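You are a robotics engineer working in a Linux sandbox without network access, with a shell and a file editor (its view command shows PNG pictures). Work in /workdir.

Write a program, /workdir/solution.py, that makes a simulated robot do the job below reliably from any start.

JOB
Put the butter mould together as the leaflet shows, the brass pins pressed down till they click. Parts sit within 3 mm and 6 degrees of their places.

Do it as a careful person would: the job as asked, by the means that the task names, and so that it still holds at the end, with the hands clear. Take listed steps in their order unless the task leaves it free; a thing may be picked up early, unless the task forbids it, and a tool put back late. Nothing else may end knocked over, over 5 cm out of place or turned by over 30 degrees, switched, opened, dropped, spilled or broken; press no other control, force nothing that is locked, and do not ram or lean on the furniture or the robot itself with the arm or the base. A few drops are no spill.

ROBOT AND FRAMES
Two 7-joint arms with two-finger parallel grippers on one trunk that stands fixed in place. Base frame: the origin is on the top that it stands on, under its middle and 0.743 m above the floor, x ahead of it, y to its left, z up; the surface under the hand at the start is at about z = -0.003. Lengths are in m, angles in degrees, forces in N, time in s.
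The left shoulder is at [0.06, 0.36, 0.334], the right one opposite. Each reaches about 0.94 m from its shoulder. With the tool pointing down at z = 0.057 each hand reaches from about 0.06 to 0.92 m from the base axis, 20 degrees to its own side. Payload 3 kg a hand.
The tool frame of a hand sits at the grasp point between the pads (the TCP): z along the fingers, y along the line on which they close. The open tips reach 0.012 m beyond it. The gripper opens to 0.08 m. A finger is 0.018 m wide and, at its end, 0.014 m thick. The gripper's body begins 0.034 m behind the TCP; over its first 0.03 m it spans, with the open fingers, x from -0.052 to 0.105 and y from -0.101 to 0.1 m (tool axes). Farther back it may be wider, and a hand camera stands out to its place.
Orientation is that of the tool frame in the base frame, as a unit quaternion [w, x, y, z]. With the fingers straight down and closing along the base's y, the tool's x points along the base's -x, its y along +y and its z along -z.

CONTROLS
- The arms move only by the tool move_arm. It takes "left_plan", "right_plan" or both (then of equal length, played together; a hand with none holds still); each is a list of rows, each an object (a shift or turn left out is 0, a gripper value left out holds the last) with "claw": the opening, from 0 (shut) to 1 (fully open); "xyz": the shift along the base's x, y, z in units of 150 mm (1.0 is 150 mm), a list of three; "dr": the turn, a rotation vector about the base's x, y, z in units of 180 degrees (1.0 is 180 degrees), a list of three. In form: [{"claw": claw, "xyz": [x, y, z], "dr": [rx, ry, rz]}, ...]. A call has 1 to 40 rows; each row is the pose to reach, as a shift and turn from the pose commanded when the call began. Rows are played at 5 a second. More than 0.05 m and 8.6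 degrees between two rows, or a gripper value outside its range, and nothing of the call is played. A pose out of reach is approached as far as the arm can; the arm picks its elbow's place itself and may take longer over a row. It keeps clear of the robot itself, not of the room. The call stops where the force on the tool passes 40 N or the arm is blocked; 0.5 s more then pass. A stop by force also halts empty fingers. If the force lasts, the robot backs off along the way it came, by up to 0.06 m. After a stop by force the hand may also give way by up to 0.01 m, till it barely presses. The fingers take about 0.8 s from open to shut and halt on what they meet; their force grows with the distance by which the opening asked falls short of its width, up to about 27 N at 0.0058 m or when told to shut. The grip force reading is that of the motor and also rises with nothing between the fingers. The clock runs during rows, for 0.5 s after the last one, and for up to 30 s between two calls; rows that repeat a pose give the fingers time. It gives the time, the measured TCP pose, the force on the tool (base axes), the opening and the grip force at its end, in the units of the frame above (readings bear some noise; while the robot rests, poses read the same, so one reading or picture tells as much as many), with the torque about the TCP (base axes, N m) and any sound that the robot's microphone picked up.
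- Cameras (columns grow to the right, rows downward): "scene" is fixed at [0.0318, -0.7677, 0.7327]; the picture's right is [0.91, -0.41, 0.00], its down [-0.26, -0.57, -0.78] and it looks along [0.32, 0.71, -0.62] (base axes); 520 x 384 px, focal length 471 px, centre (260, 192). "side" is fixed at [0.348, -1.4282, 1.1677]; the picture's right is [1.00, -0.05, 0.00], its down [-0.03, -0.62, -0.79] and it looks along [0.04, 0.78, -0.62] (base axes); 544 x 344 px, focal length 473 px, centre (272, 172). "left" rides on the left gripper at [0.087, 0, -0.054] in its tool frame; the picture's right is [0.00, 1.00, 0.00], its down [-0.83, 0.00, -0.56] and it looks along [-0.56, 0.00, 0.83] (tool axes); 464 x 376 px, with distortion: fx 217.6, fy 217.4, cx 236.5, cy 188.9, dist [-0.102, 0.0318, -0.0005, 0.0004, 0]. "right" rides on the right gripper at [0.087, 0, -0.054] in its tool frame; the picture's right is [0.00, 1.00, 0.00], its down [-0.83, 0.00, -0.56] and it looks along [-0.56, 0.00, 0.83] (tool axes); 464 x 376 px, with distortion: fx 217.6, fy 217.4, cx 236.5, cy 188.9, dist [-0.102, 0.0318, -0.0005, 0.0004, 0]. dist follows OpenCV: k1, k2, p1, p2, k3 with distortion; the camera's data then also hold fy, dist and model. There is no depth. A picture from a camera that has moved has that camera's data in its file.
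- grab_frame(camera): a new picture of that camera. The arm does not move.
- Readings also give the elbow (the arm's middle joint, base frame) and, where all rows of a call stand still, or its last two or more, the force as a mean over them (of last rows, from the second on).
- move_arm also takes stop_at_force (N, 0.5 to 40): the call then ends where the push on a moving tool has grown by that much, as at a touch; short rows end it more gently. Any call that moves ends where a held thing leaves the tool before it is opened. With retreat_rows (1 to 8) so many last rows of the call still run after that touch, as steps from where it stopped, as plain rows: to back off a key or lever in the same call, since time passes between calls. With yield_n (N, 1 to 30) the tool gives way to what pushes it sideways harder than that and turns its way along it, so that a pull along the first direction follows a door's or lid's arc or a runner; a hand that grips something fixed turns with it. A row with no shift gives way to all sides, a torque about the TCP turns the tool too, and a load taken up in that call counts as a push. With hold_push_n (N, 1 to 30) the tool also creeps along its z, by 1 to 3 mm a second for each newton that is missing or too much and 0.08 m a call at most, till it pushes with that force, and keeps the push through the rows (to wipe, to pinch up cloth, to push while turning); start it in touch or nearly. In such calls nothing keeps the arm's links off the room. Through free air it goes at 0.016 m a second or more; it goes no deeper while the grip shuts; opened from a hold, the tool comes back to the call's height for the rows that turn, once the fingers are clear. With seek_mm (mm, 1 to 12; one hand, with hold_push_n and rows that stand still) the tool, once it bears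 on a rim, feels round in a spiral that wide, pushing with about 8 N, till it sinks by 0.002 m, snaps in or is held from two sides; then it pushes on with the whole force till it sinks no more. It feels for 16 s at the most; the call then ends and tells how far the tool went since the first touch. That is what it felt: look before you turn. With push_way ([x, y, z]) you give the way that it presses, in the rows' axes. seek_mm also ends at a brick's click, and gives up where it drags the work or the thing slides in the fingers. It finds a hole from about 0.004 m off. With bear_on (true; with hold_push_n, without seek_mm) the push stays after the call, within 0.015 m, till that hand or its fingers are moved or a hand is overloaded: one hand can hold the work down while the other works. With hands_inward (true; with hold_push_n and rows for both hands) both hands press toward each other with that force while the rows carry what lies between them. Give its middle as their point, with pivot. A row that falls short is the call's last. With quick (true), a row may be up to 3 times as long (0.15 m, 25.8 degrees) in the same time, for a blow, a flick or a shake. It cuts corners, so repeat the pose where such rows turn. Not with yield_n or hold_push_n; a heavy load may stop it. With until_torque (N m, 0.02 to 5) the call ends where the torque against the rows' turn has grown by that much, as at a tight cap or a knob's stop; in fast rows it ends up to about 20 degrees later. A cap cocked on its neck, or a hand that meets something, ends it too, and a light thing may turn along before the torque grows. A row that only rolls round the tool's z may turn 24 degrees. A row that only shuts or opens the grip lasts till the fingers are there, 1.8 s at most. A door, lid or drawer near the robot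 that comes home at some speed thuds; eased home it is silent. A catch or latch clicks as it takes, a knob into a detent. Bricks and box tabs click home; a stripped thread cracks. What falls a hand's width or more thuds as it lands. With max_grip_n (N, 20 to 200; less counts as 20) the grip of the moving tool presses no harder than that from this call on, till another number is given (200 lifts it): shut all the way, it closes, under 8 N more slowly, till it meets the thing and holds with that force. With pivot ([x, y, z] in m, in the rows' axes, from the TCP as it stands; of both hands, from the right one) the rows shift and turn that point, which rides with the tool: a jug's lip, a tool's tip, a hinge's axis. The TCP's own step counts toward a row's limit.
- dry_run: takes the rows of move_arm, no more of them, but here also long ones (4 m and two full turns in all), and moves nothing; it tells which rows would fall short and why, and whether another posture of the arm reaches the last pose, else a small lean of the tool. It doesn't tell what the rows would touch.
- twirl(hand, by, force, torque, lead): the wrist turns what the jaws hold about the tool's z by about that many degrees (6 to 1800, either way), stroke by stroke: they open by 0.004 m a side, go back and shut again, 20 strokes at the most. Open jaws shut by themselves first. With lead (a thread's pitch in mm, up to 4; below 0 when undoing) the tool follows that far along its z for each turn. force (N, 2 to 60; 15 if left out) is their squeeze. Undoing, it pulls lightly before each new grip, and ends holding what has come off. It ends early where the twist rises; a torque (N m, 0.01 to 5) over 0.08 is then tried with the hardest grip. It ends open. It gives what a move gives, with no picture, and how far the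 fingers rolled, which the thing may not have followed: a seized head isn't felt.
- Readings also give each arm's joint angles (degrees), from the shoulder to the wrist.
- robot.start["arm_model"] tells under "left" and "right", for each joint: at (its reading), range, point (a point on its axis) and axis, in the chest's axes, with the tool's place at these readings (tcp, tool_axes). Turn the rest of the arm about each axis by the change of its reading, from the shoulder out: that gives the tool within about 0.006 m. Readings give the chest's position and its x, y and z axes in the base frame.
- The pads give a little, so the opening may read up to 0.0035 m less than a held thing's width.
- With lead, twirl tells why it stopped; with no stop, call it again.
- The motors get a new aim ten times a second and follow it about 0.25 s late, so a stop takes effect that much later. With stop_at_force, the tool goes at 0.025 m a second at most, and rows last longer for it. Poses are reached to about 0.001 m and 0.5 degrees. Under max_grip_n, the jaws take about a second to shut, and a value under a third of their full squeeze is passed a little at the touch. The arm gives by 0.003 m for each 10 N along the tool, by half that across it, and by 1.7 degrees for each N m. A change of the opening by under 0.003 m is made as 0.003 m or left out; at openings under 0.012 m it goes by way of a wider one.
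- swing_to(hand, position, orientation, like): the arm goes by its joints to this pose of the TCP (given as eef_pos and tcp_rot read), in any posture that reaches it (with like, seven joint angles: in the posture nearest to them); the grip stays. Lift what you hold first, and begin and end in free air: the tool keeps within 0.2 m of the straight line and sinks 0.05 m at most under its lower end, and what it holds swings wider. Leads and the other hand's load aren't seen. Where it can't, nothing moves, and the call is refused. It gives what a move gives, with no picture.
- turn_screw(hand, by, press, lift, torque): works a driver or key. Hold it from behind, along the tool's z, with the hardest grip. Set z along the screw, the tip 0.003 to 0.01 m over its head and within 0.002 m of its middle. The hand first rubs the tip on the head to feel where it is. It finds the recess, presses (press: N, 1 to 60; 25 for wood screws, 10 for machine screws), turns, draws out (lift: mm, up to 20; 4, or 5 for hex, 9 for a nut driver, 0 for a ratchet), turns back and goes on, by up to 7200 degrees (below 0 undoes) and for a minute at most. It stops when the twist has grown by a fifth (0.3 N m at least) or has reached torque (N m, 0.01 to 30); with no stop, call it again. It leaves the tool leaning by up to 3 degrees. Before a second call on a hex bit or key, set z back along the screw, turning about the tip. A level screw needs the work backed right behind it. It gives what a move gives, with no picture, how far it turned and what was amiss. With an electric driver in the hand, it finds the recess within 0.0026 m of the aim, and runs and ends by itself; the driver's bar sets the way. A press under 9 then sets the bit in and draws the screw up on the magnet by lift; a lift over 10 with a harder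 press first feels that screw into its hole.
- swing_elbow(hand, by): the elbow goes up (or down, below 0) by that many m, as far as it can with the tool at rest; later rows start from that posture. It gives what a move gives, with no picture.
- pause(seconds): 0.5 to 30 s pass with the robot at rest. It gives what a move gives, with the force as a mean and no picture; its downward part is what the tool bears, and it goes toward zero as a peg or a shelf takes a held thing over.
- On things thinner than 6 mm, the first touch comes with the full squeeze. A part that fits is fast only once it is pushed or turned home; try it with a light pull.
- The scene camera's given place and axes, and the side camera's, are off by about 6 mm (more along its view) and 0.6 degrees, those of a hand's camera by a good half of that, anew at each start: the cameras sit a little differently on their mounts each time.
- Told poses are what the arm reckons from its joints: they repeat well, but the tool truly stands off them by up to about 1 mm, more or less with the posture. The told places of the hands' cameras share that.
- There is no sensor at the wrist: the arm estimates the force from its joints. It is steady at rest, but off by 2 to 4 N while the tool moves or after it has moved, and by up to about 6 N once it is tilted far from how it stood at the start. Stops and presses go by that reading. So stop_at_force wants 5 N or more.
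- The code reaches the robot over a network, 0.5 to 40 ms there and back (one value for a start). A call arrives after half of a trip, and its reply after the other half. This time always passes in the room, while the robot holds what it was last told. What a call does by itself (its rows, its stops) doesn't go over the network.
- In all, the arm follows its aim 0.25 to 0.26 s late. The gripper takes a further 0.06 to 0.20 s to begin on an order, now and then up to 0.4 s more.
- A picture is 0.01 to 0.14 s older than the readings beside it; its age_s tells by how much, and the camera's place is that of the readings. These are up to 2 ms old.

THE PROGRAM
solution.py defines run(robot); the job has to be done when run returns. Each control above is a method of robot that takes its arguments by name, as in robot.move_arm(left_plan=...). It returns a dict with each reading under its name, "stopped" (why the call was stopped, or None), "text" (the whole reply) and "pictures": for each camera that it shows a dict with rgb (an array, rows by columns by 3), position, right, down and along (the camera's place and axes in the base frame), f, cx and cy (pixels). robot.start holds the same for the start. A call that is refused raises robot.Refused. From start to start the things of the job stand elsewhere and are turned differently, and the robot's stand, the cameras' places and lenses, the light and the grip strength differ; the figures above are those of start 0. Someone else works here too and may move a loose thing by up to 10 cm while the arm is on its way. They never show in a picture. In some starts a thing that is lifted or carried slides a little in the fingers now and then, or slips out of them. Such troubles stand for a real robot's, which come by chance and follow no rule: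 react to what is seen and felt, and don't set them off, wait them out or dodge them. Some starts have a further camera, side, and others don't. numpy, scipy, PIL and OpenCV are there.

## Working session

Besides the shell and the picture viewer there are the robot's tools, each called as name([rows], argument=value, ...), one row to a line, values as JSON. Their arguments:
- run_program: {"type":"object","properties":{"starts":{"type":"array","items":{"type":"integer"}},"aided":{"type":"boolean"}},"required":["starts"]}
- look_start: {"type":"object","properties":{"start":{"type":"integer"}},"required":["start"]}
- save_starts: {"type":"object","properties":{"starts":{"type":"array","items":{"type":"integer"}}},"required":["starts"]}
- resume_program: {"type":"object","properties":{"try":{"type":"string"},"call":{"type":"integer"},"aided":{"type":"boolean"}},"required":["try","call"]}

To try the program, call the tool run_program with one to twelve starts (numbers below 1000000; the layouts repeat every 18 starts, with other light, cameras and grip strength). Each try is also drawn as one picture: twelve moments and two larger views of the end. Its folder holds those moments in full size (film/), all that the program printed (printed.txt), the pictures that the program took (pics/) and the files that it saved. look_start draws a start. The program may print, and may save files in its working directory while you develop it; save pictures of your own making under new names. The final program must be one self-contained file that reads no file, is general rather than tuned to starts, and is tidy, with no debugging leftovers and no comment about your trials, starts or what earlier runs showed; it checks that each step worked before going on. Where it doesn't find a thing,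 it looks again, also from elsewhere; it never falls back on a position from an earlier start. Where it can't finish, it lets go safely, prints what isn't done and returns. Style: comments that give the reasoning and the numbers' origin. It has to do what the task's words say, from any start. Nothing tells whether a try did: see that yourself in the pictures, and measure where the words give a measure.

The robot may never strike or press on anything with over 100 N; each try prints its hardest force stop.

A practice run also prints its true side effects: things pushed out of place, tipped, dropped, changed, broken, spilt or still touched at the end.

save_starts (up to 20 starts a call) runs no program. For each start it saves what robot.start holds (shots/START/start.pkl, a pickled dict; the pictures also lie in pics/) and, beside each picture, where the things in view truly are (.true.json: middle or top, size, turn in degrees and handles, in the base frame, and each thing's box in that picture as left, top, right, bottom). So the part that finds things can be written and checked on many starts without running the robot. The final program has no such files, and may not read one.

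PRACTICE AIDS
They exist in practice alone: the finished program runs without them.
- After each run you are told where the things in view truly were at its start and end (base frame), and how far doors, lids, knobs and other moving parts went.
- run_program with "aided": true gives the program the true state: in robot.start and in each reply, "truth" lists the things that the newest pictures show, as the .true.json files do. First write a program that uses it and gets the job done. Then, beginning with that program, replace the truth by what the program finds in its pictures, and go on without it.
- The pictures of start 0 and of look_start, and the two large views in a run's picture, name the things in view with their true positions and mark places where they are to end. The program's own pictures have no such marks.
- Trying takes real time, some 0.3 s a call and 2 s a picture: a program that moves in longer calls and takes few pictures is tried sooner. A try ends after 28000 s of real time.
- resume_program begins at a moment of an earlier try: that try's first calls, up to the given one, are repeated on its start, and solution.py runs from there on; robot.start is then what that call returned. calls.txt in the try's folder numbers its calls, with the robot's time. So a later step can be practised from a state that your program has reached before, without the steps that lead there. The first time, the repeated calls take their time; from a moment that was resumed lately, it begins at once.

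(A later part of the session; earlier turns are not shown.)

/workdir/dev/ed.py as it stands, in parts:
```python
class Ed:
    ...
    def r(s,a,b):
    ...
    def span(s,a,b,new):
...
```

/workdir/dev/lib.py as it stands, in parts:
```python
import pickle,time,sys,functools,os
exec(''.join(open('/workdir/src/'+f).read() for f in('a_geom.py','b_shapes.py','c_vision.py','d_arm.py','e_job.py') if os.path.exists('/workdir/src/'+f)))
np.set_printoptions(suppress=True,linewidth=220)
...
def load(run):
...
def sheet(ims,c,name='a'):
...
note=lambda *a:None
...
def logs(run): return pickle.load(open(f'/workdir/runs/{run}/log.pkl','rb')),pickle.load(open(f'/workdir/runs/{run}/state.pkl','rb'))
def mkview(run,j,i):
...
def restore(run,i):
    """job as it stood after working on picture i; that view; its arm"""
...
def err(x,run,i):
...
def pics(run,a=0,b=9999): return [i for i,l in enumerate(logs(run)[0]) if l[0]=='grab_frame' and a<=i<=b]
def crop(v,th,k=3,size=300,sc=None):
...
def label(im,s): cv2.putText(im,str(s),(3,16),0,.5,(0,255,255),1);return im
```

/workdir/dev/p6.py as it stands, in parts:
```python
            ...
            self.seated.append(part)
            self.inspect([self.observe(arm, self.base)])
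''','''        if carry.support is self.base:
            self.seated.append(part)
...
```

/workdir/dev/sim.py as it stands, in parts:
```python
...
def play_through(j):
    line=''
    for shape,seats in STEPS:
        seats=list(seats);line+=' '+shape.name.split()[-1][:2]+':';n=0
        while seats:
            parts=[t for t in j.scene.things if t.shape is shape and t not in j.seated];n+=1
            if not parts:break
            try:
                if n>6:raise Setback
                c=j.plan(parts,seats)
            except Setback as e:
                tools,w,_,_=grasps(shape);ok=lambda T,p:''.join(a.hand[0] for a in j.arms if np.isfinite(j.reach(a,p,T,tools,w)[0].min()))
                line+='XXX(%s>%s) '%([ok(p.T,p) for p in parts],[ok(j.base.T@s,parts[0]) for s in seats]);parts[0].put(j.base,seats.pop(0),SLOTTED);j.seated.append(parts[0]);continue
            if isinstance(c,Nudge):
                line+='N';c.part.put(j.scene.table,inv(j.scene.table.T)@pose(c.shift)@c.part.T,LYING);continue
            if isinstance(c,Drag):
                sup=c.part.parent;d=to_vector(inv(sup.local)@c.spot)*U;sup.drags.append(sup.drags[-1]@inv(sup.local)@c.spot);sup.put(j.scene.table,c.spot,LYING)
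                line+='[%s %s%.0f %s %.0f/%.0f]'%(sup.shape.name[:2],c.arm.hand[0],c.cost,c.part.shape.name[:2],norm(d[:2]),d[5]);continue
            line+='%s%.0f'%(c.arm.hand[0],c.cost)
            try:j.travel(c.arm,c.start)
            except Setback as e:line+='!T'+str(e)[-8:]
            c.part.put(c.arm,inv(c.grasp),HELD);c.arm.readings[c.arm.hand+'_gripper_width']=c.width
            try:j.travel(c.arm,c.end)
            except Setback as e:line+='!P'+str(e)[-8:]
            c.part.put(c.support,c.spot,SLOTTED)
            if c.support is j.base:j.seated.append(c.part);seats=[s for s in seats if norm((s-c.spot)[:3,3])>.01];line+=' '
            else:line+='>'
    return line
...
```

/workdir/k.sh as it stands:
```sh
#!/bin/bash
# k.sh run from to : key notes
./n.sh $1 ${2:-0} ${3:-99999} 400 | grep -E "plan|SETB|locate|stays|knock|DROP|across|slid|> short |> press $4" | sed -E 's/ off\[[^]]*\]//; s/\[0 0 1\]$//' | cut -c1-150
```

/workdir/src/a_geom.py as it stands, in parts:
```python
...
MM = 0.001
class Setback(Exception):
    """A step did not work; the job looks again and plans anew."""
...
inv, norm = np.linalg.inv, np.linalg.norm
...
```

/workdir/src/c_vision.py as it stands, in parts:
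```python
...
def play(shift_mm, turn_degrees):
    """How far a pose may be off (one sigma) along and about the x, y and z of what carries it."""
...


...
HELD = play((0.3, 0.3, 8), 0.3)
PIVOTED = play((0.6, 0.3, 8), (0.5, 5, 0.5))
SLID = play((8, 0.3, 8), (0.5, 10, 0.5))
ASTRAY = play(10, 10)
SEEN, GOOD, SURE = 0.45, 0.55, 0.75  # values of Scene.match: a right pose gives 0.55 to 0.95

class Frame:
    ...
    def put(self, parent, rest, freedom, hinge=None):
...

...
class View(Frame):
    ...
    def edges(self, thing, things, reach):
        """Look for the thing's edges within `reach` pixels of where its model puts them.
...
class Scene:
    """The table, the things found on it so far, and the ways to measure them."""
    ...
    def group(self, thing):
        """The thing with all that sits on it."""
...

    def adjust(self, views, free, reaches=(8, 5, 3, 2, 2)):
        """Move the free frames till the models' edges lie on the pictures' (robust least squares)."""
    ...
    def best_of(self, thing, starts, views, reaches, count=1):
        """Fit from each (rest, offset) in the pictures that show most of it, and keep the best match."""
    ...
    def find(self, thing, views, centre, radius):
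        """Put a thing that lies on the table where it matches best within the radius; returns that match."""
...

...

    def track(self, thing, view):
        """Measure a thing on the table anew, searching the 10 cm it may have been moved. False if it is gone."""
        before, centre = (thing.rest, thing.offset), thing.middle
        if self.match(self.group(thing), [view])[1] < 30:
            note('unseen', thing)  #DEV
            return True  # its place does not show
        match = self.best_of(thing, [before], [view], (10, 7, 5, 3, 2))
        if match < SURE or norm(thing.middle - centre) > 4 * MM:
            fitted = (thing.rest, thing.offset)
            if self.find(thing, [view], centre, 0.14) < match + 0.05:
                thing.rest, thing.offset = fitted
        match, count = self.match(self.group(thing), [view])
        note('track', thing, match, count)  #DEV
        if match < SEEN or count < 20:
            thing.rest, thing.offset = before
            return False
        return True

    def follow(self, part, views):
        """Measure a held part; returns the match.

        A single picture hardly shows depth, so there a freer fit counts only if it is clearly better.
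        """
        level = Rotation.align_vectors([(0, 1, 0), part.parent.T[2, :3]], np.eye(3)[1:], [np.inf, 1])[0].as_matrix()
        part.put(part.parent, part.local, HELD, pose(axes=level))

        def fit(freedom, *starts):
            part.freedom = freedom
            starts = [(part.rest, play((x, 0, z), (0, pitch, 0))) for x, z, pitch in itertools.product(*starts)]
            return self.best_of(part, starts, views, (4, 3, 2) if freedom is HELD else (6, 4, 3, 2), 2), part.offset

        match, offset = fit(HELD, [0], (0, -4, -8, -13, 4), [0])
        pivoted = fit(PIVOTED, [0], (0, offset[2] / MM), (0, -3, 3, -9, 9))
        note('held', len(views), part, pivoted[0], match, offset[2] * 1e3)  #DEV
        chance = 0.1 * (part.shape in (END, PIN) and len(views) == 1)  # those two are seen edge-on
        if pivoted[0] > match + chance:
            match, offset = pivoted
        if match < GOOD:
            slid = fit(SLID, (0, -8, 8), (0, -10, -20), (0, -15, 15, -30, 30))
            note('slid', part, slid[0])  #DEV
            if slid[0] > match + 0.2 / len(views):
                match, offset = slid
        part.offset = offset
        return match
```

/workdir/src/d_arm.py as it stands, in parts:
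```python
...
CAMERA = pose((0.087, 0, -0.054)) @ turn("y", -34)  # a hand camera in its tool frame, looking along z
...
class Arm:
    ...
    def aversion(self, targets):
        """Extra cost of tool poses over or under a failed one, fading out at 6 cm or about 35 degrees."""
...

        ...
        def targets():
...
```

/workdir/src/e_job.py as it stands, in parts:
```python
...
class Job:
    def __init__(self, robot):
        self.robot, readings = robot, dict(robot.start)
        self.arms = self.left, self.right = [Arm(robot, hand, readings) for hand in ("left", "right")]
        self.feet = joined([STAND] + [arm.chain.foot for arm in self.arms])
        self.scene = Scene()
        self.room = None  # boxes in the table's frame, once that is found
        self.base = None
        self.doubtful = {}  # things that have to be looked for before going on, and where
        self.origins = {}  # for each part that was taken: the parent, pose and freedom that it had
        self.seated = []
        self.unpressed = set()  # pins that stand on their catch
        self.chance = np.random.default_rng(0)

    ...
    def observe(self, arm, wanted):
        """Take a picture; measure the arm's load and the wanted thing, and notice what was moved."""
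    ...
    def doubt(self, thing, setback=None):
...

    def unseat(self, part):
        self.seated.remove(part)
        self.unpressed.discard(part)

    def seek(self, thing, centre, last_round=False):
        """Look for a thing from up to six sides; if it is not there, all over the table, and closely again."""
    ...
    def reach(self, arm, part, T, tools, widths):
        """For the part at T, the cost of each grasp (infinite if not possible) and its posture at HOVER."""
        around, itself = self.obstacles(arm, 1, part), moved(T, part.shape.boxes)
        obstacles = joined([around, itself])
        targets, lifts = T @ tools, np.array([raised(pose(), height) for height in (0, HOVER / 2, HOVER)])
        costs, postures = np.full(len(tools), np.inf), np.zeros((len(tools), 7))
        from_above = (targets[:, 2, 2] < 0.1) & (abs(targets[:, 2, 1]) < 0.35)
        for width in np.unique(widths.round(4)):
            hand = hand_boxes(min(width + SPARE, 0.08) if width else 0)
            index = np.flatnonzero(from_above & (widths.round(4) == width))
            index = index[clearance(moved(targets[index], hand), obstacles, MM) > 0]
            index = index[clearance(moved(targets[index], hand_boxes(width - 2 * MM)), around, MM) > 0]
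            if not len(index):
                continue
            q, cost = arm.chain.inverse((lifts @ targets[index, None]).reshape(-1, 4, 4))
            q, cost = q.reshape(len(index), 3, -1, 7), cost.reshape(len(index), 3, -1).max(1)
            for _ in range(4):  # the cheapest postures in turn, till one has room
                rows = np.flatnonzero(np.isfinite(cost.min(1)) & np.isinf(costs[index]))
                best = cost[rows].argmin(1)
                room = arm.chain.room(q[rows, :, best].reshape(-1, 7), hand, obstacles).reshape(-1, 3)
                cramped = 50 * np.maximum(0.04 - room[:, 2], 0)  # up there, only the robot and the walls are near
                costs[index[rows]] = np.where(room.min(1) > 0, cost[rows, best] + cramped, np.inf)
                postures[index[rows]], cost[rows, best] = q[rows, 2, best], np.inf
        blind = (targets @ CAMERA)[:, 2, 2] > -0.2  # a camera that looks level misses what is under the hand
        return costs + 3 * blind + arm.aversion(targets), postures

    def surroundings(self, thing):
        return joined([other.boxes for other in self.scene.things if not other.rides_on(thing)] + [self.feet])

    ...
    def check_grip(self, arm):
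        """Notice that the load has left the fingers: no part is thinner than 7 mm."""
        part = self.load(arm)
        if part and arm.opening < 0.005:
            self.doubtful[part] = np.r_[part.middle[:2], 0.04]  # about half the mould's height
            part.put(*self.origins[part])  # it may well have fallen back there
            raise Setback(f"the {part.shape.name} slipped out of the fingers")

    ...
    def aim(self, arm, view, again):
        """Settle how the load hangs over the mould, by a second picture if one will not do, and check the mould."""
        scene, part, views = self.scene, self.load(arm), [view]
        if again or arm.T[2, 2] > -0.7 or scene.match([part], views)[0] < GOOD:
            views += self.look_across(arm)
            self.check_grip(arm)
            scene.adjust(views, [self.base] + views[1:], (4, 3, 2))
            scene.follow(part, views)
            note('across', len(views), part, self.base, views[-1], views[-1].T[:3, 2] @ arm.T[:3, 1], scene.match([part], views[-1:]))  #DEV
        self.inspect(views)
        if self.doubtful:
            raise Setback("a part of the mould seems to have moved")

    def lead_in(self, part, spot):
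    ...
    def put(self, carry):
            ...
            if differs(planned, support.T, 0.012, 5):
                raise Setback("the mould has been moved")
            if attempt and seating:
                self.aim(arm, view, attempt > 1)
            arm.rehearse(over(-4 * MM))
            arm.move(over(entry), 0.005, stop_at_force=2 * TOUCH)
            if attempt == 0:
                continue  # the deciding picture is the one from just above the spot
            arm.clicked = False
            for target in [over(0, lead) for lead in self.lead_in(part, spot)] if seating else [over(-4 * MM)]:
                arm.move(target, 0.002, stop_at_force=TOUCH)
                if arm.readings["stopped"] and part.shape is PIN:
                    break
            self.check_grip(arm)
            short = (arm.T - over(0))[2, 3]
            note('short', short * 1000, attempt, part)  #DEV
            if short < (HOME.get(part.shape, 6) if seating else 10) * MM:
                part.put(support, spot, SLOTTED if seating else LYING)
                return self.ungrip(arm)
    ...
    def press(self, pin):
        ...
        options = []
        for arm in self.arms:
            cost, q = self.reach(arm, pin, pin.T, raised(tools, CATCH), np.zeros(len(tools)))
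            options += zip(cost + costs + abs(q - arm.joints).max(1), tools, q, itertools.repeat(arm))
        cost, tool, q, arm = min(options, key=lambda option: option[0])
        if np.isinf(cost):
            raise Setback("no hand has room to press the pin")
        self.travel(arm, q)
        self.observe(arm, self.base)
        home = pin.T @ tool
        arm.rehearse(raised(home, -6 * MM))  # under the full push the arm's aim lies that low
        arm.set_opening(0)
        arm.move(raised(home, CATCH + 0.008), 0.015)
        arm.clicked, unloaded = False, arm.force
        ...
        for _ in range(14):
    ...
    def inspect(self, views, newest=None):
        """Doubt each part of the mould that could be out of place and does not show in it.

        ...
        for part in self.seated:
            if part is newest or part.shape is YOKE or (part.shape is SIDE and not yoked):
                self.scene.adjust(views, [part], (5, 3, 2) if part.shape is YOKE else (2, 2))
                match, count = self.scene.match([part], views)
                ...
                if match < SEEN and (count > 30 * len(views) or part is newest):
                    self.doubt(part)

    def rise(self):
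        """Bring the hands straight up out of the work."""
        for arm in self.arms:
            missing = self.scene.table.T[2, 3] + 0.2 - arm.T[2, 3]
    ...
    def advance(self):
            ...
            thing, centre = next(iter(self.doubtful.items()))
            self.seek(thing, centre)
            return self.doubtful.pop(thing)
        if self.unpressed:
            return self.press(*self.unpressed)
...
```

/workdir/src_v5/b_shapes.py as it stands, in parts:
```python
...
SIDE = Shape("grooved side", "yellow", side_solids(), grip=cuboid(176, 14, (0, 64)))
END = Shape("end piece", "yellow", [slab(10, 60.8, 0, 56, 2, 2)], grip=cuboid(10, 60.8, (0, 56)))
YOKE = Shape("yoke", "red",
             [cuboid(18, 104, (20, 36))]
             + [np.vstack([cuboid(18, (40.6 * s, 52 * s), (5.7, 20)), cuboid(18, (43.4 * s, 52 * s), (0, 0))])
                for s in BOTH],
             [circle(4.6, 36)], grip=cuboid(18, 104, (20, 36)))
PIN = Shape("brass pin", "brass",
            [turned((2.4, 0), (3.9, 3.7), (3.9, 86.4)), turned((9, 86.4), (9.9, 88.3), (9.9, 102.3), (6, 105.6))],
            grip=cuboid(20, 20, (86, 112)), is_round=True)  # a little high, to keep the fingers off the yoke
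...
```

View /workdir/dev/a.png

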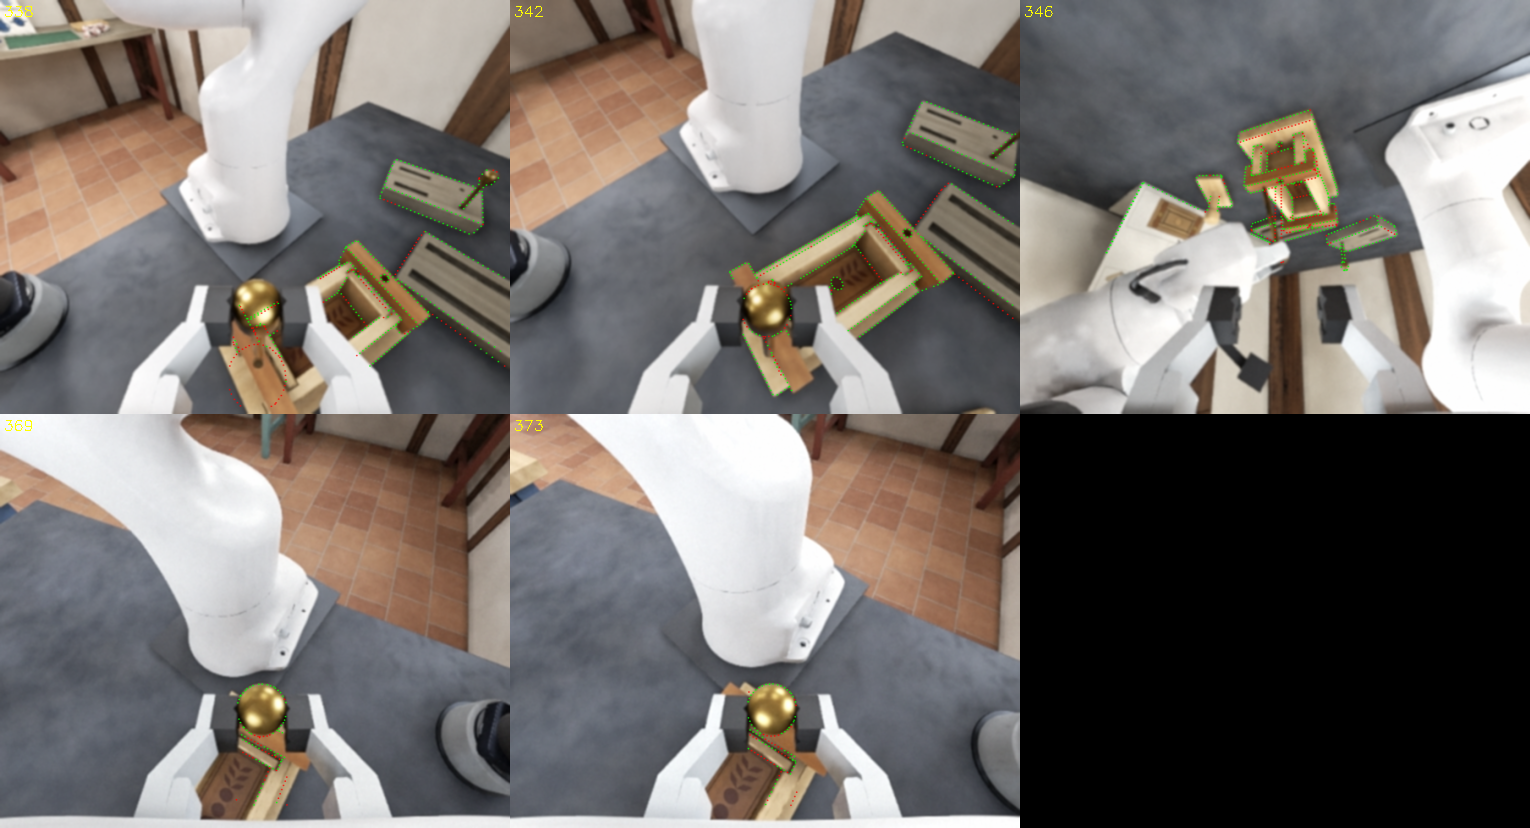

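```bash
cd /workdir/dev; grep -h "across 2 <brass" ../runs/02[0-2]*/notes.txt -H | cut -c1-110; cat > s2.py <<'E'
from lib import *
import re,glob
ims=[]
for f in sorted(glob.glob('../runs/02[12]*/notes.txt')):
    run=f.split('/')[2]
    for i in [int(x) for x in re.findall(r'(\d+)> across 2 <brass',open(f).read())][:3]:
        P=pics(run,0,i)[-2:];j,v,arm=restore(run,P[-1]);p=[t for t in j.scene.things if t.parent in j.arms][0]
        ims+=[label(crop(v,p,size=240),run[-2:]+' %d'%i),crop(v,p,size=240,sc=j.scene)]
    logs.cache_clear()
sheet(ims,6)
E
python s2.py
```

```text
../runs/021_start16/notes.txt:472> across 2 <brass off[0.6 0 2.1 -0 -6.4 -0] err[0.5 1.8 0.6 6 6]> <base off[3
../runs/021_start17/notes.txt:556> across 2 <brass off[0.1 -0.1 3.1 0.1 -8 0] err[0.3 0.1 1.1 -14.6 8]> <base 
../runs/021_start17/notes.txt:644> across 2 <brass off[0.1 0.1 4.4 0.3 -13.2 0] err[-0.1 -0 1 -11.3 8]> <base 
../runs/022_start43/notes.txt:425> across 2 <brass off[-0 0.1 1.3 0.1 -5.2 -0] err[-0 -0.4 -2 0.4 5]> <base of
../runs/022_start50/notes.txt:410> across 2 <brass off[-0.1 -0 -0.1 0 0 0] err[-0.1 -0.2 -0.9 -0.3 0]> <base o
../runs/022_start52/notes.txt:348> across 2 <brass off[-0.1 0 -2.2 -0 10.1 0] err[-13.8 12.3 -3.3 -0.7 12]> <b
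../runs/022_start52/notes.txt:1179> across 2 <brass off[-0.2 -0 0.5 0.1 -5.3 0] err[1 -1.2 2.1 -13.4 6]> <base
../runs/022_start52/notes.txt:1235> across 2 <brass off[-0.5 -0.1 1.7 -0 -8.7 0] err[0.8 -0.4 -0.6 0.3 9]> <ba
../runs/022_start53/notes.txt:380> across 2 <brass off[0 0.1 0.4 0.1 -0 -0] err[-2.1 2.3 -2.5 -0.2 0]> <base o
../runs/022_start53/notes.txt:435> across 2 <brass off[0.5 -0.1 1.6 0 -0.7 0] err[-0.4 0.6 -3.1 -0.3 0]> <baseTraceback (most recent call last):
  File "/workdir/dev/s2.py", line 7, in <module>
    P=pics(run,0,i)[-2:];j,v,arm=restore(run,P[-1]);p=[t for t in j.scene.things if t.parent in j.arms][0]
                                                      ~~~~~~~~~~~~~~~~~~~~~~~~~~~~~~~~~~~~~~~~~~~~~~~~~^^^
IndexError: list index out of range
```

View /workdir/dev/a.png

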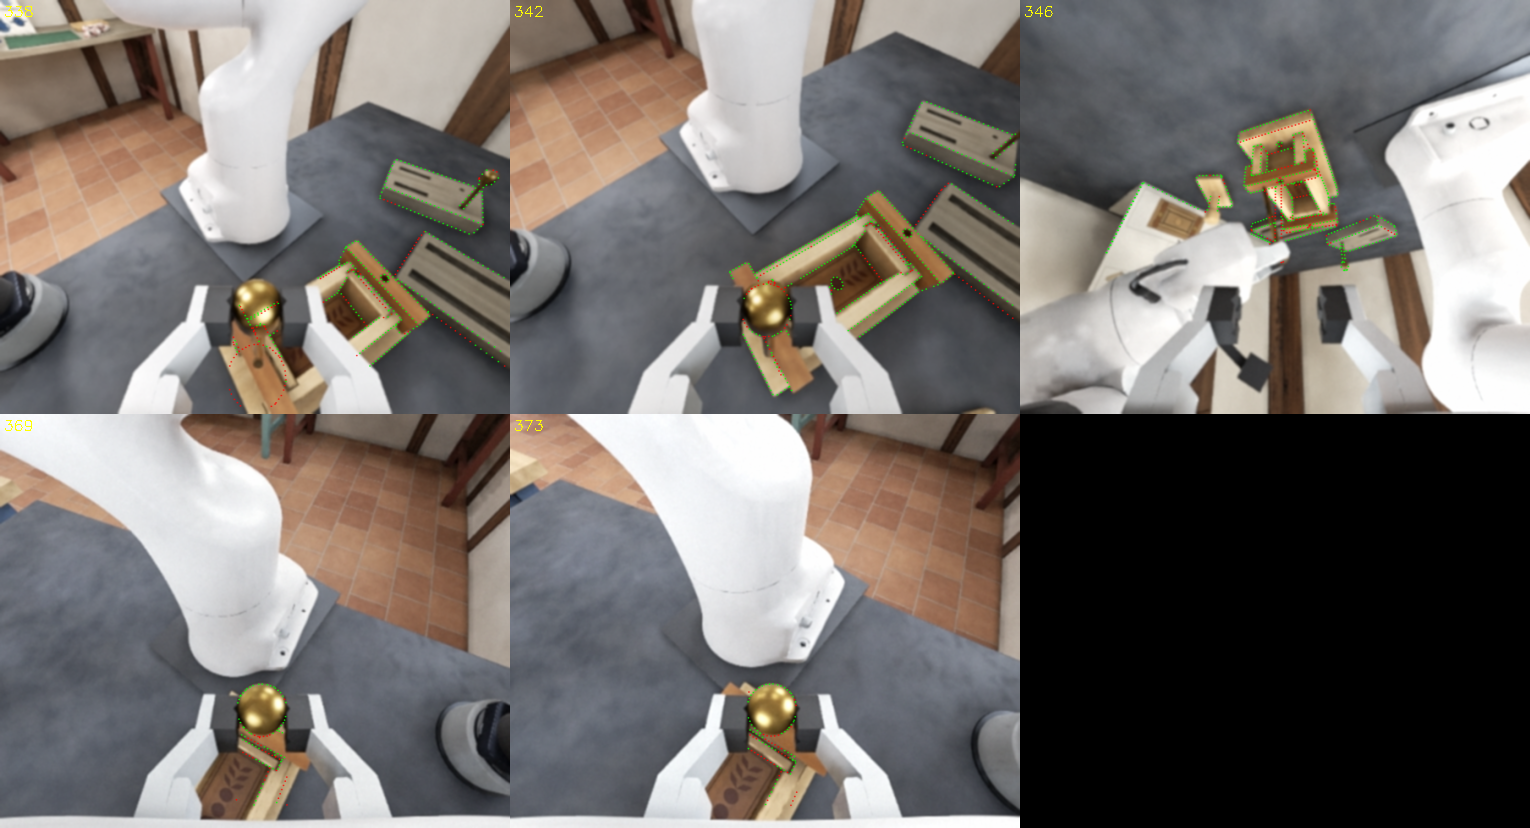

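```bash
cd /workdir/dev; cat > s2.py <<'E'
from lib import *
import re,glob
ims=[]
for f in sorted(glob.glob('../runs/02[12]*/notes.txt')):
    run=f.split('/')[2]
    for i in [int(x) for x in re.findall(r'(\d+)> across 2 <brass',open(f).read())][:3]:
        P=pics(run,0,i)[-2:];j,v,arm=restore(run,P[-1]);p=[t for t in j.scene.things if t.parent in j.arms]
        if not p:print(run,i,P);continue
        ims+=[label(crop(v,p[0],size=200),run[-2:]+' %d'%i),crop(v,p[0],size=200,sc=j.scene)]
    logs.cache_clear()
sheet(ims,6)
E
python s2.py
```

```text
021_start16 472 [468, 471]
```

View /workdir/dev/a.png

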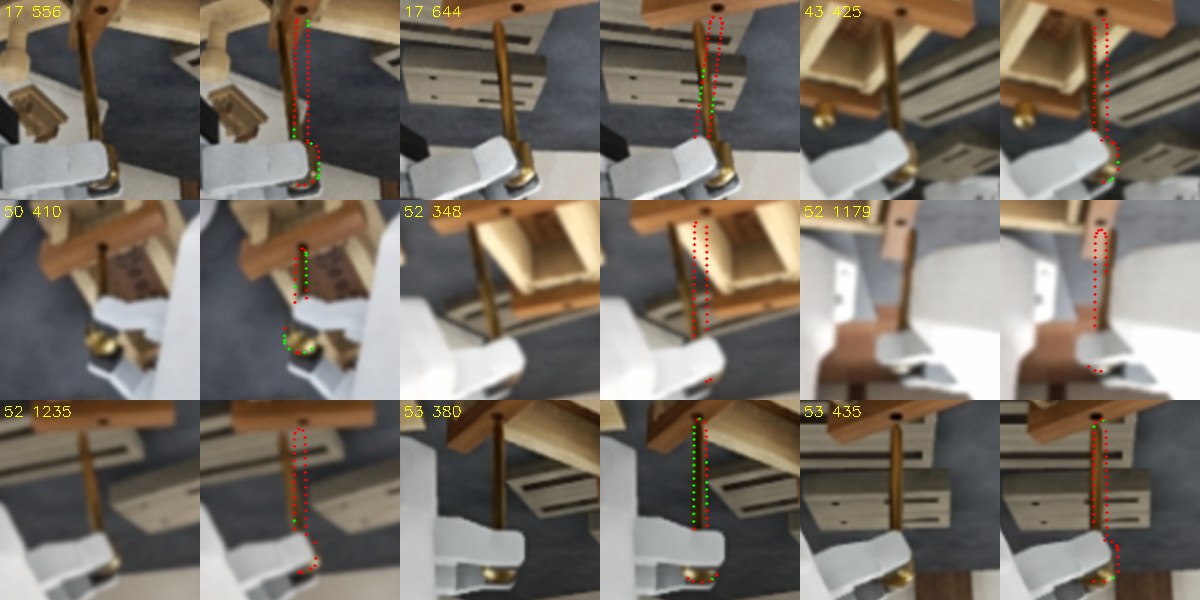

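```bash
cd /workdir/dev; cp ../src/c_vision.py c_old.py; cat > s4.py <<'E'
from ed import Ed
with Ed('c_vision.py') as e:
    e.span('''        def fit(freedom, *starts):''','''        match, offset = fit(HELD''','''        usual = self.match([part], views)[1] + 1

        def fit(freedom, *starts):
            part.freedom, results = freedom, []
            for x, z, pitch in itertools.product(*starts):
                part.offset = play((x, 0, z), (0, pitch, 0))
                self.adjust(views, [part], (4, 3, 2) if freedom is HELD else (6, 4, 3, 2))
                match, count = self.match([part], views)
                # Each point counts by what it has over chance, so a pose gains nothing by hiding edges.
                results.append((CHANCE + (match - CHANCE) * count / usual, part.offset))
            return max(results, key=lambda result: result[0])

''')
    e.r('''SEEN, GOOD, SURE = 0.45, 0.55, 0.75''','''CHANCE, SEEN, GOOD, SURE = 0.2, 0.45, 0.55, 0.75''')
    e.r('''        chance = 0.1 * (part.shape in''','''        lead = 0.1 * (part.shape in''')
    e.r('match + chance:','match + lead:')
E
PYTHONPATH=. python s4.py; sed -i 's/CHANCE/ODDS/' ../src/x_slips.py; cat > s8.py <<'E'
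from lib import *
import lib,re,glob,textwrap
s=open('c_old.py').read();s=textwrap.dedent(s[s.index('    def follow'):]);exec(s,lib.__dict__);old=lib.follow
R=[]
for f in sorted(glob.glob('../runs/02[012]*/notes.txt')+glob.glob('../runs/019*/notes.txt'))[int(sys.argv[1])::2]:
    run=f.split('/')[2];txt=open(f).read();L,S=logs(run);P=pics(run)
    for i,n in sorted(set((int(a),int(b or 1)) for a,b in re.findall(r'(\d+)> held (\d)?',txt))):
        k=[p for p in P if p<=i][-n:]
        if k[0] not in S:continue
        j,v,arm=restore(run,k[0]);p=j.load(arm)
        if not p:continue
        V=[v]+[mkview(run,j,x) for x in k[1:]];start=p.rest if n==1 else p.local
        if n==2:j.scene.adjust(V,[j.base]+V[1:],(4,3,2))
        out=[]
        for fn in(old,Scene.follow):
            p.put(arm,start,HELD);m=fn(j.scene,p,V);out+=[m,norm(err(p,run,k[0])[:2]),p.offset[4]*57.3]
        R.append((p.shape.name,n,*out))
        if abs(out[1]-out[4])>1 or out[4]>3.5:print(run,i,n,p.shape.name[:6],'old %.2f %.1f %.0f  new %.2f %.1f %.0f'%tuple(out),flush=True)
    logs.cache_clear()
print(len(R),np.nanmean([r[2:] for r in R],0).round(2))
E
(timeout 570 python s8.py 0 > s0.txt 2>&1 & timeout 570 python s8.py 1 > s1.txt 2>&1; wait; cat s0.txt s1.txt | grep -v 021_start16)
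```

```text
021_start17 527 1 brass  old 0.70 6.1 8  new 0.69 6.1 8
021_start17 531 1 brass  old 0.45 6.5 0  new 0.47 6.5 0
021_start17 544 1 brass  old 0.59 6.2 -0  new 0.58 6.2 -0
021_start17 548 1 brass  old 0.65 6.7 -0  new 0.64 6.7 -0
021_start17 636 1 brass  old 0.80 12.4 14  new 0.65 12.4 14
021_start17 640 1 brass  old 0.84 11.9 5  new 0.80 11.9 5
022_start53 370 1 brass  old 0.60 2.5 0  new 0.73 6.7 5
213 [ 0.74  0.99 -0.03  0.74  1.01  0.08]
020_start6 620 1 brass  old 0.79 3.5 4  new 0.79 3.8 4
020_start6 666 1 brass  old 0.81 3.6 -0  new 0.77 3.6 -0
020_start6 673 1 brass  old 0.83 3.7 0  new 0.81 3.7 0
020_start6 677 1 brass  old 0.81 3.6 0  new 0.78 3.6 0
020_start6 683 1 brass  old 0.81 3.6 0  new 0.83 3.6 0
020_start6 701 1 brass  old 0.81 3.6 0  new 0.81 3.6 0
020_start6 707 1 brass  old 0.81 3.7 0  new 0.76 3.7 0
020_start6 713 1 brass  old 0.81 3.6 0  new 0.84 3.6 0
020_start6 719 1 brass  old 0.78 3.9 0  new 0.79 3.9 0
020_start6 730 1 brass  old 0.83 4.0 0  new 0.83 3.9 -0
020_start6 736 1 brass  old 0.83 4.2 -0  new 0.85 4.2 -0
020_start6 742 1 brass  old 0.84 4.0 0  new 0.83 4.0 0
020_start6 748 1 brass  old 0.83 4.5 0  new 0.79 4.5 0
020_start6 754 1 brass  old 0.79 4.0 0  new 0.76 4.0 0
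020_start6 760 1 brass  old 0.83 4.3 0  new 0.81 4.3 0
020_start6 766 1 brass  old 0.84 4.5 0  new 0.81 4.5 0
020_start6 772 1 brass  old 0.84 4.6 0  new 0.79 4.6 0
020_start6 779 1 brass  old 0.71 4.2 0  new 0.72 4.1 0
020_start6 783 1 brass  old 0.71 5.0 -0  new 0.72 5.0 -0
020_start6 789 1 brass  old 0.68 4.1 0  new 0.65 4.1 0
020_start6 795 1 brass  old 0.63 4.6 0  new 0.64 4.6 0
020_start6 801 1 brass  old 0.72 4.5 0  new 0.74 4.5 0
020_start6 807 1 brass  old 0.73 5.2 -0  new 0.73 5.2 -0
020_start6 813 1 brass  old 0.71 5.5 0  new 0.68 5.5 0
020_start6 819 1 brass  old 0.73 4.7 -0  new 0.74 4.7 -0
020_start6 825 1 brass  old 0.71 5.4 0  new 0.68 5.4 0
020_start6 832 1 brass  old 0.79 5.5 0  new 0.81 5.5 0
020_start6 836 1 brass  old 0.77 4.9 0  new 0.74 4.9 0
020_start6 842 1 brass  old 0.66 5.4 0  new 0.65 5.4 0
020_start6 848 1 brass  old 0.69 5.9 0  new 0.66 5.9 0
020_start6 854 1 brass  old 0.73 5.6 0  new 0.73 5.6 0
020_start6 860 1 brass  old 0.69 5.6 0  new 0.69 5.6 0
020_start6 866 1 brass  old 0.71 6.1 -0  new 0.71 6.1 -0
020_start6 872 1 brass  old 0.66 5.5 0  new 0.65 5.5 0
020_start6 878 1 brass  old 0.76 5.4 -0  new 0.78 5.4 -0
020_start6 886 1 brass  old 0.78 5.9 -0  new 0.78 5.9 -0
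020_start6 890 1 brass  old 0.68 5.5 -0  new 0.73 5.5 -0
020_start9 524 1 brass  old 0.65 4.1 5  new 0.61 4.0 5
020_start9 528 1 brass  old 0.58 4.0 0  new 0.59 4.0 0
020_start9 534 1 brass  old 0.64 4.6 -0  new 0.63 4.6 -0
020_start9 540 1 brass  old 0.58 4.6 0  new 0.58 4.6 0
020_start9 546 1 brass  old 0.60 4.8 -0  new 0.60 4.8 -0
020_start9 552 1 brass  old 0.61 5.3 0  new 0.62 5.3 0
020_start9 558 1 brass  old 0.60 4.2 0  new 0.59 4.2 0
020_start9 564 1 brass  old 0.54 4.7 0  new 0.53 4.7 0
020_start9 570 1 brass  old 0.54 4.7 0  new 0.53 4.7 0
020_start9 577 1 brass  old 0.48 4.7 0  new 0.48 4.7 0
020_start9 581 1 brass  old 0.42 4.9 -0  new 0.41 4.9 -0
020_start9 587 1 brass  old 0.46 4.9 0  new 0.46 4.9 0
020_start9 593 1 brass  old 0.42 4.5 0  new 0.44 4.5 0
020_start9 599 1 brass  old 0.47 4.9 -0  new 0.44 4.9 -0
020_start9 605 1 brass  old 0.41 5.8 -0  new 0.41 5.8 -0
020_start9 611 1 brass  old 0.49 6.0 -0  new 0.47 6.0 -0
020_start9 617 1 brass  old 0.37 5.7 -0  new 0.37 5.7 -0
020_start9 623 1 brass  old 0.42 6.4 -0  new 0.42 6.4 -0
020_start9 730 1 brass  old 0.77 10.2 13  new 0.55 0.9 -0
020_start9 734 1 brass  old 0.82 8.2 0  new 0.79 8.2 0
020_start9 740 1 brass  old 0.86 13.5 5  new 0.69 9.4 0
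022_start43 417 1 brass  old 0.81 4.8 5  new 0.66 0.9 0
022_start43 421 1 brass  old 0.82 4.5 0  new 0.79 4.5 0
022_start52 338 1 brass  old 0.74 8.9 11  new 0.63 8.9 11
022_start52 342 1 brass  old 0.78 9.7 0  new 0.89 10.8 1
022_start52 348 2 brass  old 0.45 17.9 10  new 0.48 0.4 -10
022_start52 1171 1 brass  old 0.61 4.4 8  new 0.61 2.6 6
022_start52 1227 1 brass  old 0.81 7.6 10  new 0.72 7.6 10
022_start52 1231 1 brass  old 0.79 6.5 0  new 0.76 6.5 0
281 [0.72 2.05 0.17 0.72 1.93 0.03]
```

```bash
cd /workdir/dev; cat > s4.py <<'E'
from ed import Ed
with Ed('c_vision.py') as e:
    e.span('''        pivoted = fit(PIVOTED''','''        part.offset = offset
        return match''','''        if part.shape is not PIN or len(views) > 1:  # the holding hand sees little of a pin but its head
            pivoted = fit(PIVOTED, [0], (0, offset[2] / MM), (0, -3, 3, -9, 9))
            if pivoted[0] > match + 0.1 * (part.shape is END and len(views) == 1):  # an end piece it sees edge-on
                match, offset = pivoted
            if match < GOOD:
                slid = fit(SLID, (0, -8, 8), (0, -10, -20), (0, -15, 15, -30, 30))
                note('slid', part, slid[0])  #DEV
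                if slid[0] > match + 0.2 / len(views):
                    match, offset = slid
''')
    e.r('''        part.offset = offset
        return match''','''        part.offset = offset
        note('held', len(views), part, match)  #DEV
        return match''')
    e.r('''        match = self.best_of(thing, [before], [view], (10, 7, 5, 3, 2))
        if match < SURE or norm(thing.middle - centre) > 4 * MM:
            fitted = (thing.rest, thing.offset)
            if self.find(thing, [view], centre, 0.14) < match + 0.05:
                thing.rest, thing.offset = fitted
''','''        match = self.best_of(thing, [before], [view], (4, 3, 2, 2))
        for search in (lambda: self.best_of(thing, [before], [view], (10, 7, 5, 3, 2)),
                       lambda: self.find(thing, [view], centre, 0.14)):
            if match < SURE or norm(thing.middle - centre) > 4 * MM:
                fitted, other = (thing.rest, thing.offset), search()
                if other > match + 1 / np.sqrt(count):  # more than chance gains, on that many points
                    match = other
                else:
                    thing.rest, thing.offset = fitted
''')
    e.r('''        if self.match(self.group(thing), [view])[1] < 30:
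''','''        count = self.match(self.group(thing), [view])[1]
        if count < 30:
''')
E
PYTHONPATH=. python s4.py; cat > s9.py <<'E'
from lib import *
import lib,re,glob,textwrap
s=open('c_old.py').read();s=textwrap.dedent(s[s.index('    def track'):s.index('    def follow')]);exec(s,lib.__dict__);old=lib.track
R=[]
for f in sorted(glob.glob('../runs/02[012]*/notes.txt')+glob.glob('../runs/019*/notes.txt'))[int(sys.argv[1])::2]:
    run=f.split('/')[2];txt=open(f).read();L,S=logs(run);P=pics(run)
    for i,c in re.findall(r'(\d+)> track <base.* (\d+)\n',txt):
        i=int(i)
        if i not in S or (int(c)>200 and i%4):continue
        prev=max(p for p in S if p<i);j,v,arm=restore(run,i);k=j.scene.things.index(j.base);t=S[prev]['things'][k];out=[]
        j.base.rest,j.base.offset=t[2],t[3];e0=err(j.base,run,i);m0=j.scene.match(j.scene.group(j.base),[v])[0]
        for fn in(old,Scene.track):
            j.base.rest,j.base.offset=t[2],t[3];ok=fn(j.scene,j.base,v);e=err(j.base,run,i);out+=[ok,j.scene.match(j.scene.group(j.base),[v])[0],norm(e[:2]),abs(e[3])]
        R.append(out)
        if max(out[2],out[6])>3 or max(out[3],out[7])>1.2 or not(out[0] and out[4]):print(run,i,c,'was %.2f %.1f %.1f'%(m0,norm(e0[:2]),abs(e0[3])),'old %d %.2f %.1f %.1f  new %d %.2f %.1f %.1f'%tuple(out),flush=True)
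    logs.cache_clear()
print(len(R),np.nanmean(R,0).round(2))
E
(timeout 570 python s9.py 0 > s0.txt 2>&1 & timeout 570 python s9.py 1 > s1.txt 2>&1; wait; cat s0.txt s1.txt |tail -40)
```

```text
020_start8 680 616 was 0.10 17.0 4.8 old 0 0.10 17.0 4.8  new 0 0.10 17.0 4.8
020_start8 860 615 was 0.10 15.6 4.7 old 0 0.10 15.6 4.7  new 0 0.10 15.6 4.7
020_start8 1004 616 was 0.08 16.6 5.6 old 0 0.08 16.6 5.6  new 0 0.08 16.6 5.6
021_start17 300 647 was 0.06 41.8 22.8 old 1 0.56 12.1 0.5  new 1 0.56 12.1 0.5
022_start42 369 67 was 0.65 0.7 0.4 old 1 0.49 5.5 3.7  new 1 0.72 1.7 0.8
022_start42 373 64 was 0.39 5.6 3.8 old 0 0.39 5.6 3.8  new 1 0.49 7.9 5.6
022_start42 376 68 was 0.43 7.3 4.9 old 1 0.56 3.1 3.4  new 1 0.56 3.1 3.4
022_start42 380 65 was 0.45 3.9 4.2 old 1 0.50 7.6 4.4  new 1 0.48 2.5 3.6
022_start53 370 146 was 0.31 2.0 0.5 old 1 0.83 4.1 1.0  new 1 0.82 4.1 1.0
102 [0.96 0.75 1.56 0.58 0.97 0.75 1.5  0.56]
020_start6 730 77 was 0.44 0.3 1.1 old 1 0.51 0.7 1.9  new 1 0.49 0.7 1.8
020_start6 736 78 was 0.57 0.7 1.9 old 1 0.59 0.6 1.8  new 1 0.58 0.5 1.8
020_start6 748 82 was 0.62 1.3 0.7 old 1 0.54 1.4 2.3  new 1 0.66 1.7 0.2
020_start6 760 75 was 0.74 1.4 0.4 old 1 0.47 0.9 1.9  new 1 0.74 1.9 0.3
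020_start6 766 72 was 0.49 1.2 2.1 old 1 0.59 0.7 1.3  new 1 0.57 1.1 1.8
020_start6 772 79 was 0.57 0.7 1.3 old 1 0.52 0.7 1.6  new 1 0.50 0.5 1.5
99 [1.   0.78 0.83 0.48 1.   0.78 0.85 0.44]
```

```bash
cd /workdir/dev; cat > s4.py <<'E'
from ed import Ed
with Ed('e_job.py') as e:
    e.span('''        blind = (targets @ CAMERA)''','''    def surroundings''','''        # A nearly level hand sees little of what is under it, and nothing if its camera is below.
        level, blind = targets[:, 2, 2] > -0.5, (targets @ CAMERA)[:, 2, 2] > -0.2
        return costs + 2.5 * level + 3 * blind + arm.aversion(targets), postures

''')
    e.r('''        self.unpressed = set()  # pins that stand on their catch
''','''        self.confirmed = set()  # seated parts that were doubted for nothing, and have not been touched since
        self.unpressed = set()  # pins that stand on their catch
''')
    e.r('''        self.seated.remove(part)
        self.unpressed.discard(part)
''','''        """Strike a part off as not done, and with it a pin that has not clicked: that may have pushed it aside."""
        for pin in self.unpressed - {part}:
            self.seated.remove(pin)
            self.doubt(pin)
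        self.seated.remove(part)
        self.unpressed.clear()
''')
    e.r('''        self.inspect(views)
        if self.doubtful:
            raise Setback("a part of the mould seems to have moved")
''','''        self.inspect(views)
''')
    e.r('''            if part is newest or part.shape is YOKE or (part.shape is SIDE and not yoked):
''','''            loose = part is newest or part.shape is YOKE or (part.shape is SIDE and not yoked)
            if loose and part not in self.confirmed:
''')
    e.r('''                    self.doubt(part)

    def rise''','''                    self.doubt(part)
        if self.doubtful and not newest:
            raise Setback("a part of the mould seems to have moved")

    def rise''')
    e.r('''            arm.clicked = False
            for target''','''            arm.clicked = False
            self.confirmed.clear()
            for target''')
    e.r('''        self.observe(arm, self.base)
        home = pin.T @ tool''','''        self.inspect([self.observe(arm, self.base)])
        home = pin.T @ tool''')
    e.r('''            self.seek(thing, centre)
            return self.doubtful.pop(thing)''','''            self.seek(thing, centre)
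            self.confirmed.add(thing)
            return self.doubtful.pop(thing)''')
    e.r('''            part.put(*self.origins[part])  # it may well have fallen back there
''','''            self.confirmed.clear()
            part.put(*self.origins[part])  # it may well have fallen back there
''')
E
PYTHONPATH=. python s4.py; sed -i "s/line+='%s%.0f'%(c.arm.hand\[0\],c.cost)/line+='%s%.0f'%(c.arm.hand[0],c.cost)+'\/%.0f'%np.degrees(np.arccos(-(c.part.T@c.grasp)[2,2].clip(-1,1)))*bool((c.part.T@c.grasp)[2,2]>-.99)/" sim.py; (python sim.py 0 > s0.txt 2>&1 & python sim.py 1 > s1.txt 2>&1; wait; cat s0.txt s1.txt); cd ..;  ./k.sh 022_start52 758 1240 | grep -E "plan|SETB|short" | cut -c1-120
```

```text
 0/ 0  bl:l0  si:l1 r1  pi:r1 l1/14  yo:l0 r2/27  pi:l0 l1  pr:l0  sw 32 [] 34s
 2/ 2  bl:l3/14  si:r0 r0  pi:r0 r0  yo:l0 r0  pi:r0 l0  pr:l0  sw 33 [] 33s
 4/ 4  bl:r0  si:l0 l2/14  pi:l0 l2/14  yo:r0 l0  pi:l0 l1/14  pr:r0  sw 28 [] 32s
 6/ 6  bl:l2/27  si:l0 l0  pi:l5/27 r10>l4/27  yo:l0 r4/50  pi:l1/14 l3/27  pr:l0  sw 44 [] 33s
 8/ 8  bl:l0  si:l0 l0  pi:[sh r1 en 20/24]r2/14 l7/27  yo:l0 r7/50  pi:r0 l3/50  pr:l0  sw 35 [] 39s
10/10  bl:r1  si:r0 l7>r1/14  pi:l4/27 l8>r1  yo:r0 r1  pi:l2/27 l3/50  pr:r0  sw 46 [] 45s
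12/12  bl:r1  si:r0 r1  pi:[sh r6 en 40/24]r0 r4/27  yo:r0 r1  pi:r0 r1/14  pr:l0  sw 31 [] 37s
14/14  bl:l2/14  si:l0 l2  pi:l1 r7>l2/14  yo:l3/14 r3/27  pi:l0 l2/14  pr:r3/50  sw 46 [] 29s
16/16  bl:r1  si:r3 l9/14>r3  pi:l5/27 l10/27>r1  yo:r0 l3/40  pi:l2/27 l2/50  pr:r0  sw 52 [] 49s
 1/ 1  bl:r2/14  si:l0 l0  pi:[sh r1 en 40/24]r1 r7/14>l0  yo:r0 l3/14  pi:r0 l2/14  pr:l0  sw 48 [9, 9] 42s
 3/ 3  bl:r0  si:r2 l7/14  pi:l1 l6>r1  yo:r0 r2/14  pi:l1 l2/50  pr:r0  sw 39 [] 30s
23/23  bl:r0  si:l2/14 l2/14  pi:l1 l5>r0  yo:r0 r1  pi:l0 l2/50  pr:r0  sw 34 [] 33s
25/25  bl:l1  si:l0 r10/14>l0  pi:[ba l0 gr 40/24]r2/14 r5/27  yo:r2/14 r3/40  pi:r1/14 r4/27  pr:l1/14  sw 42 [] 41s
 9/ 9  bl:l2/14  si:l0 l1  pi:l0 l1  yo:l2/27 r4/40  pi:l0 l0  pr:l0  sw 34 [] 29s
11/11  bl:l3/27  si:l0 l1  pi:[ba l0 gr 40/-24]r2/14 l3  yo:r1 r4/50  pi:r1/14 l1/14  pr:r2/27  sw 40 [] 30s
13/13  bl:r0  si:r0 l2/14  pi:l1/14 l4/27  yo:r0 r2/14  pi:l1 r2/27  pr:r0  sw 33 [] 33s
15/15  bl:l2/14  si:l0 l0  pi:r0 l0  yo:r1 r5/40  pi:r0 l0  pr:r0  sw 31 [] 32s
17/17  bl:r0  si:l2/50 l8/50>r0  pi:[ba r0 gr 20/-24]l3/14 l8/14>r1/14  yo:r0 r1/14  pi:l2/14 l2/50  pr:r0  sw 42 [] 50s
758> plan left <brass err[0.1 0.3 3.7 8.9 70]> 12.92 Nudge [-0.021 -0.077 0] True -0.77
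786> plan left <brass err[0.3 0.3 3.7 8.9 70]> 13.58 Nudge [-0.021 -0.077 0] True -0.57
814> plan left <brass err[0.1 0.7 3.5 9 70]> 14.22 Nudge [-0.021 -0.077 0] True -0.77
843> plan right <brass err[0.4 -0.1 3.4 8.9 70]> 14.21 Nudge [-0 -0.08 0] True -0.89
859> plan right <brass err[1.2 0.7 3.4 9.5 70]> 14.57 Nudge [-0 -0.08 0] True -0.89
886> plan right <brass err[0.4 0.2 3.4 8.8 70]> 16.06 Nudge [-0 -0.08 0] True -0.77
913> plan right <brass err[0.5 -0.4 3.5 8.8 70]> 16.33 Nudge [-0.04 -0.069 0] True -0.89
925> plan left <brass err[0.4 -0.8 3.6 -2 70]> 15.54 Nudge [-0.021 -0.077 0] True -0.57
954> plan left <brass err[0.4 -0.5 3.7 -2 70]> 16.12 Nudge [-0.021 -0.077 0] True -0.77
982> plan right <brass err[0.3 -0.3 3.7 -2.1 70]> 16.61 Nudge [-0.08 0 0] False -0.89
995> plan left <brass err[0.1 -0 3.8 11.8 70]> 11.50 Nudge [0.077 -0.021 0] False -0.77
1023> plan left <brass err[-1.5 4.6 4.1 12.8 70]> 20.66 Nudge [-0.021 -0.077 0] True -0.89
1051> plan right <brass err[0.1 0.1 3.9 11.8 70]> 16.93 Nudge [0.014 0.014 0] False -1.00
1063> plan left <brass err[0.5 -0.6 3.9 3.8 70]> 17.60 Nudge [-0.021 -0.077 0] True -0.97
1091> plan left <brass err[1 0.2 3.9 3.6 70]> 18.22 Nudge [-0.08 0 0] False -0.89
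1120> plan left <brass err[0.6 -0 3.6 11.5 70]> 17.08 Nudge [-0.077 -0.021 0] False -0.57
1151> plan left <brass err[1.6 -0.4 2.6 4.5 86]> 1.85 Carry 0.02 -1.00 0.00 seat [-0.078 0 0.008] 
1185> short 7.25 1 <brass err[1.4 -1.1 2.7 -13.7 1]>
1209> plan left <brass err[-0.4 2.2 2.7 1.2 0]> 0.78 Carry 0.02 -0.24 -0.24 seat [0.078 0 0.008] 
```

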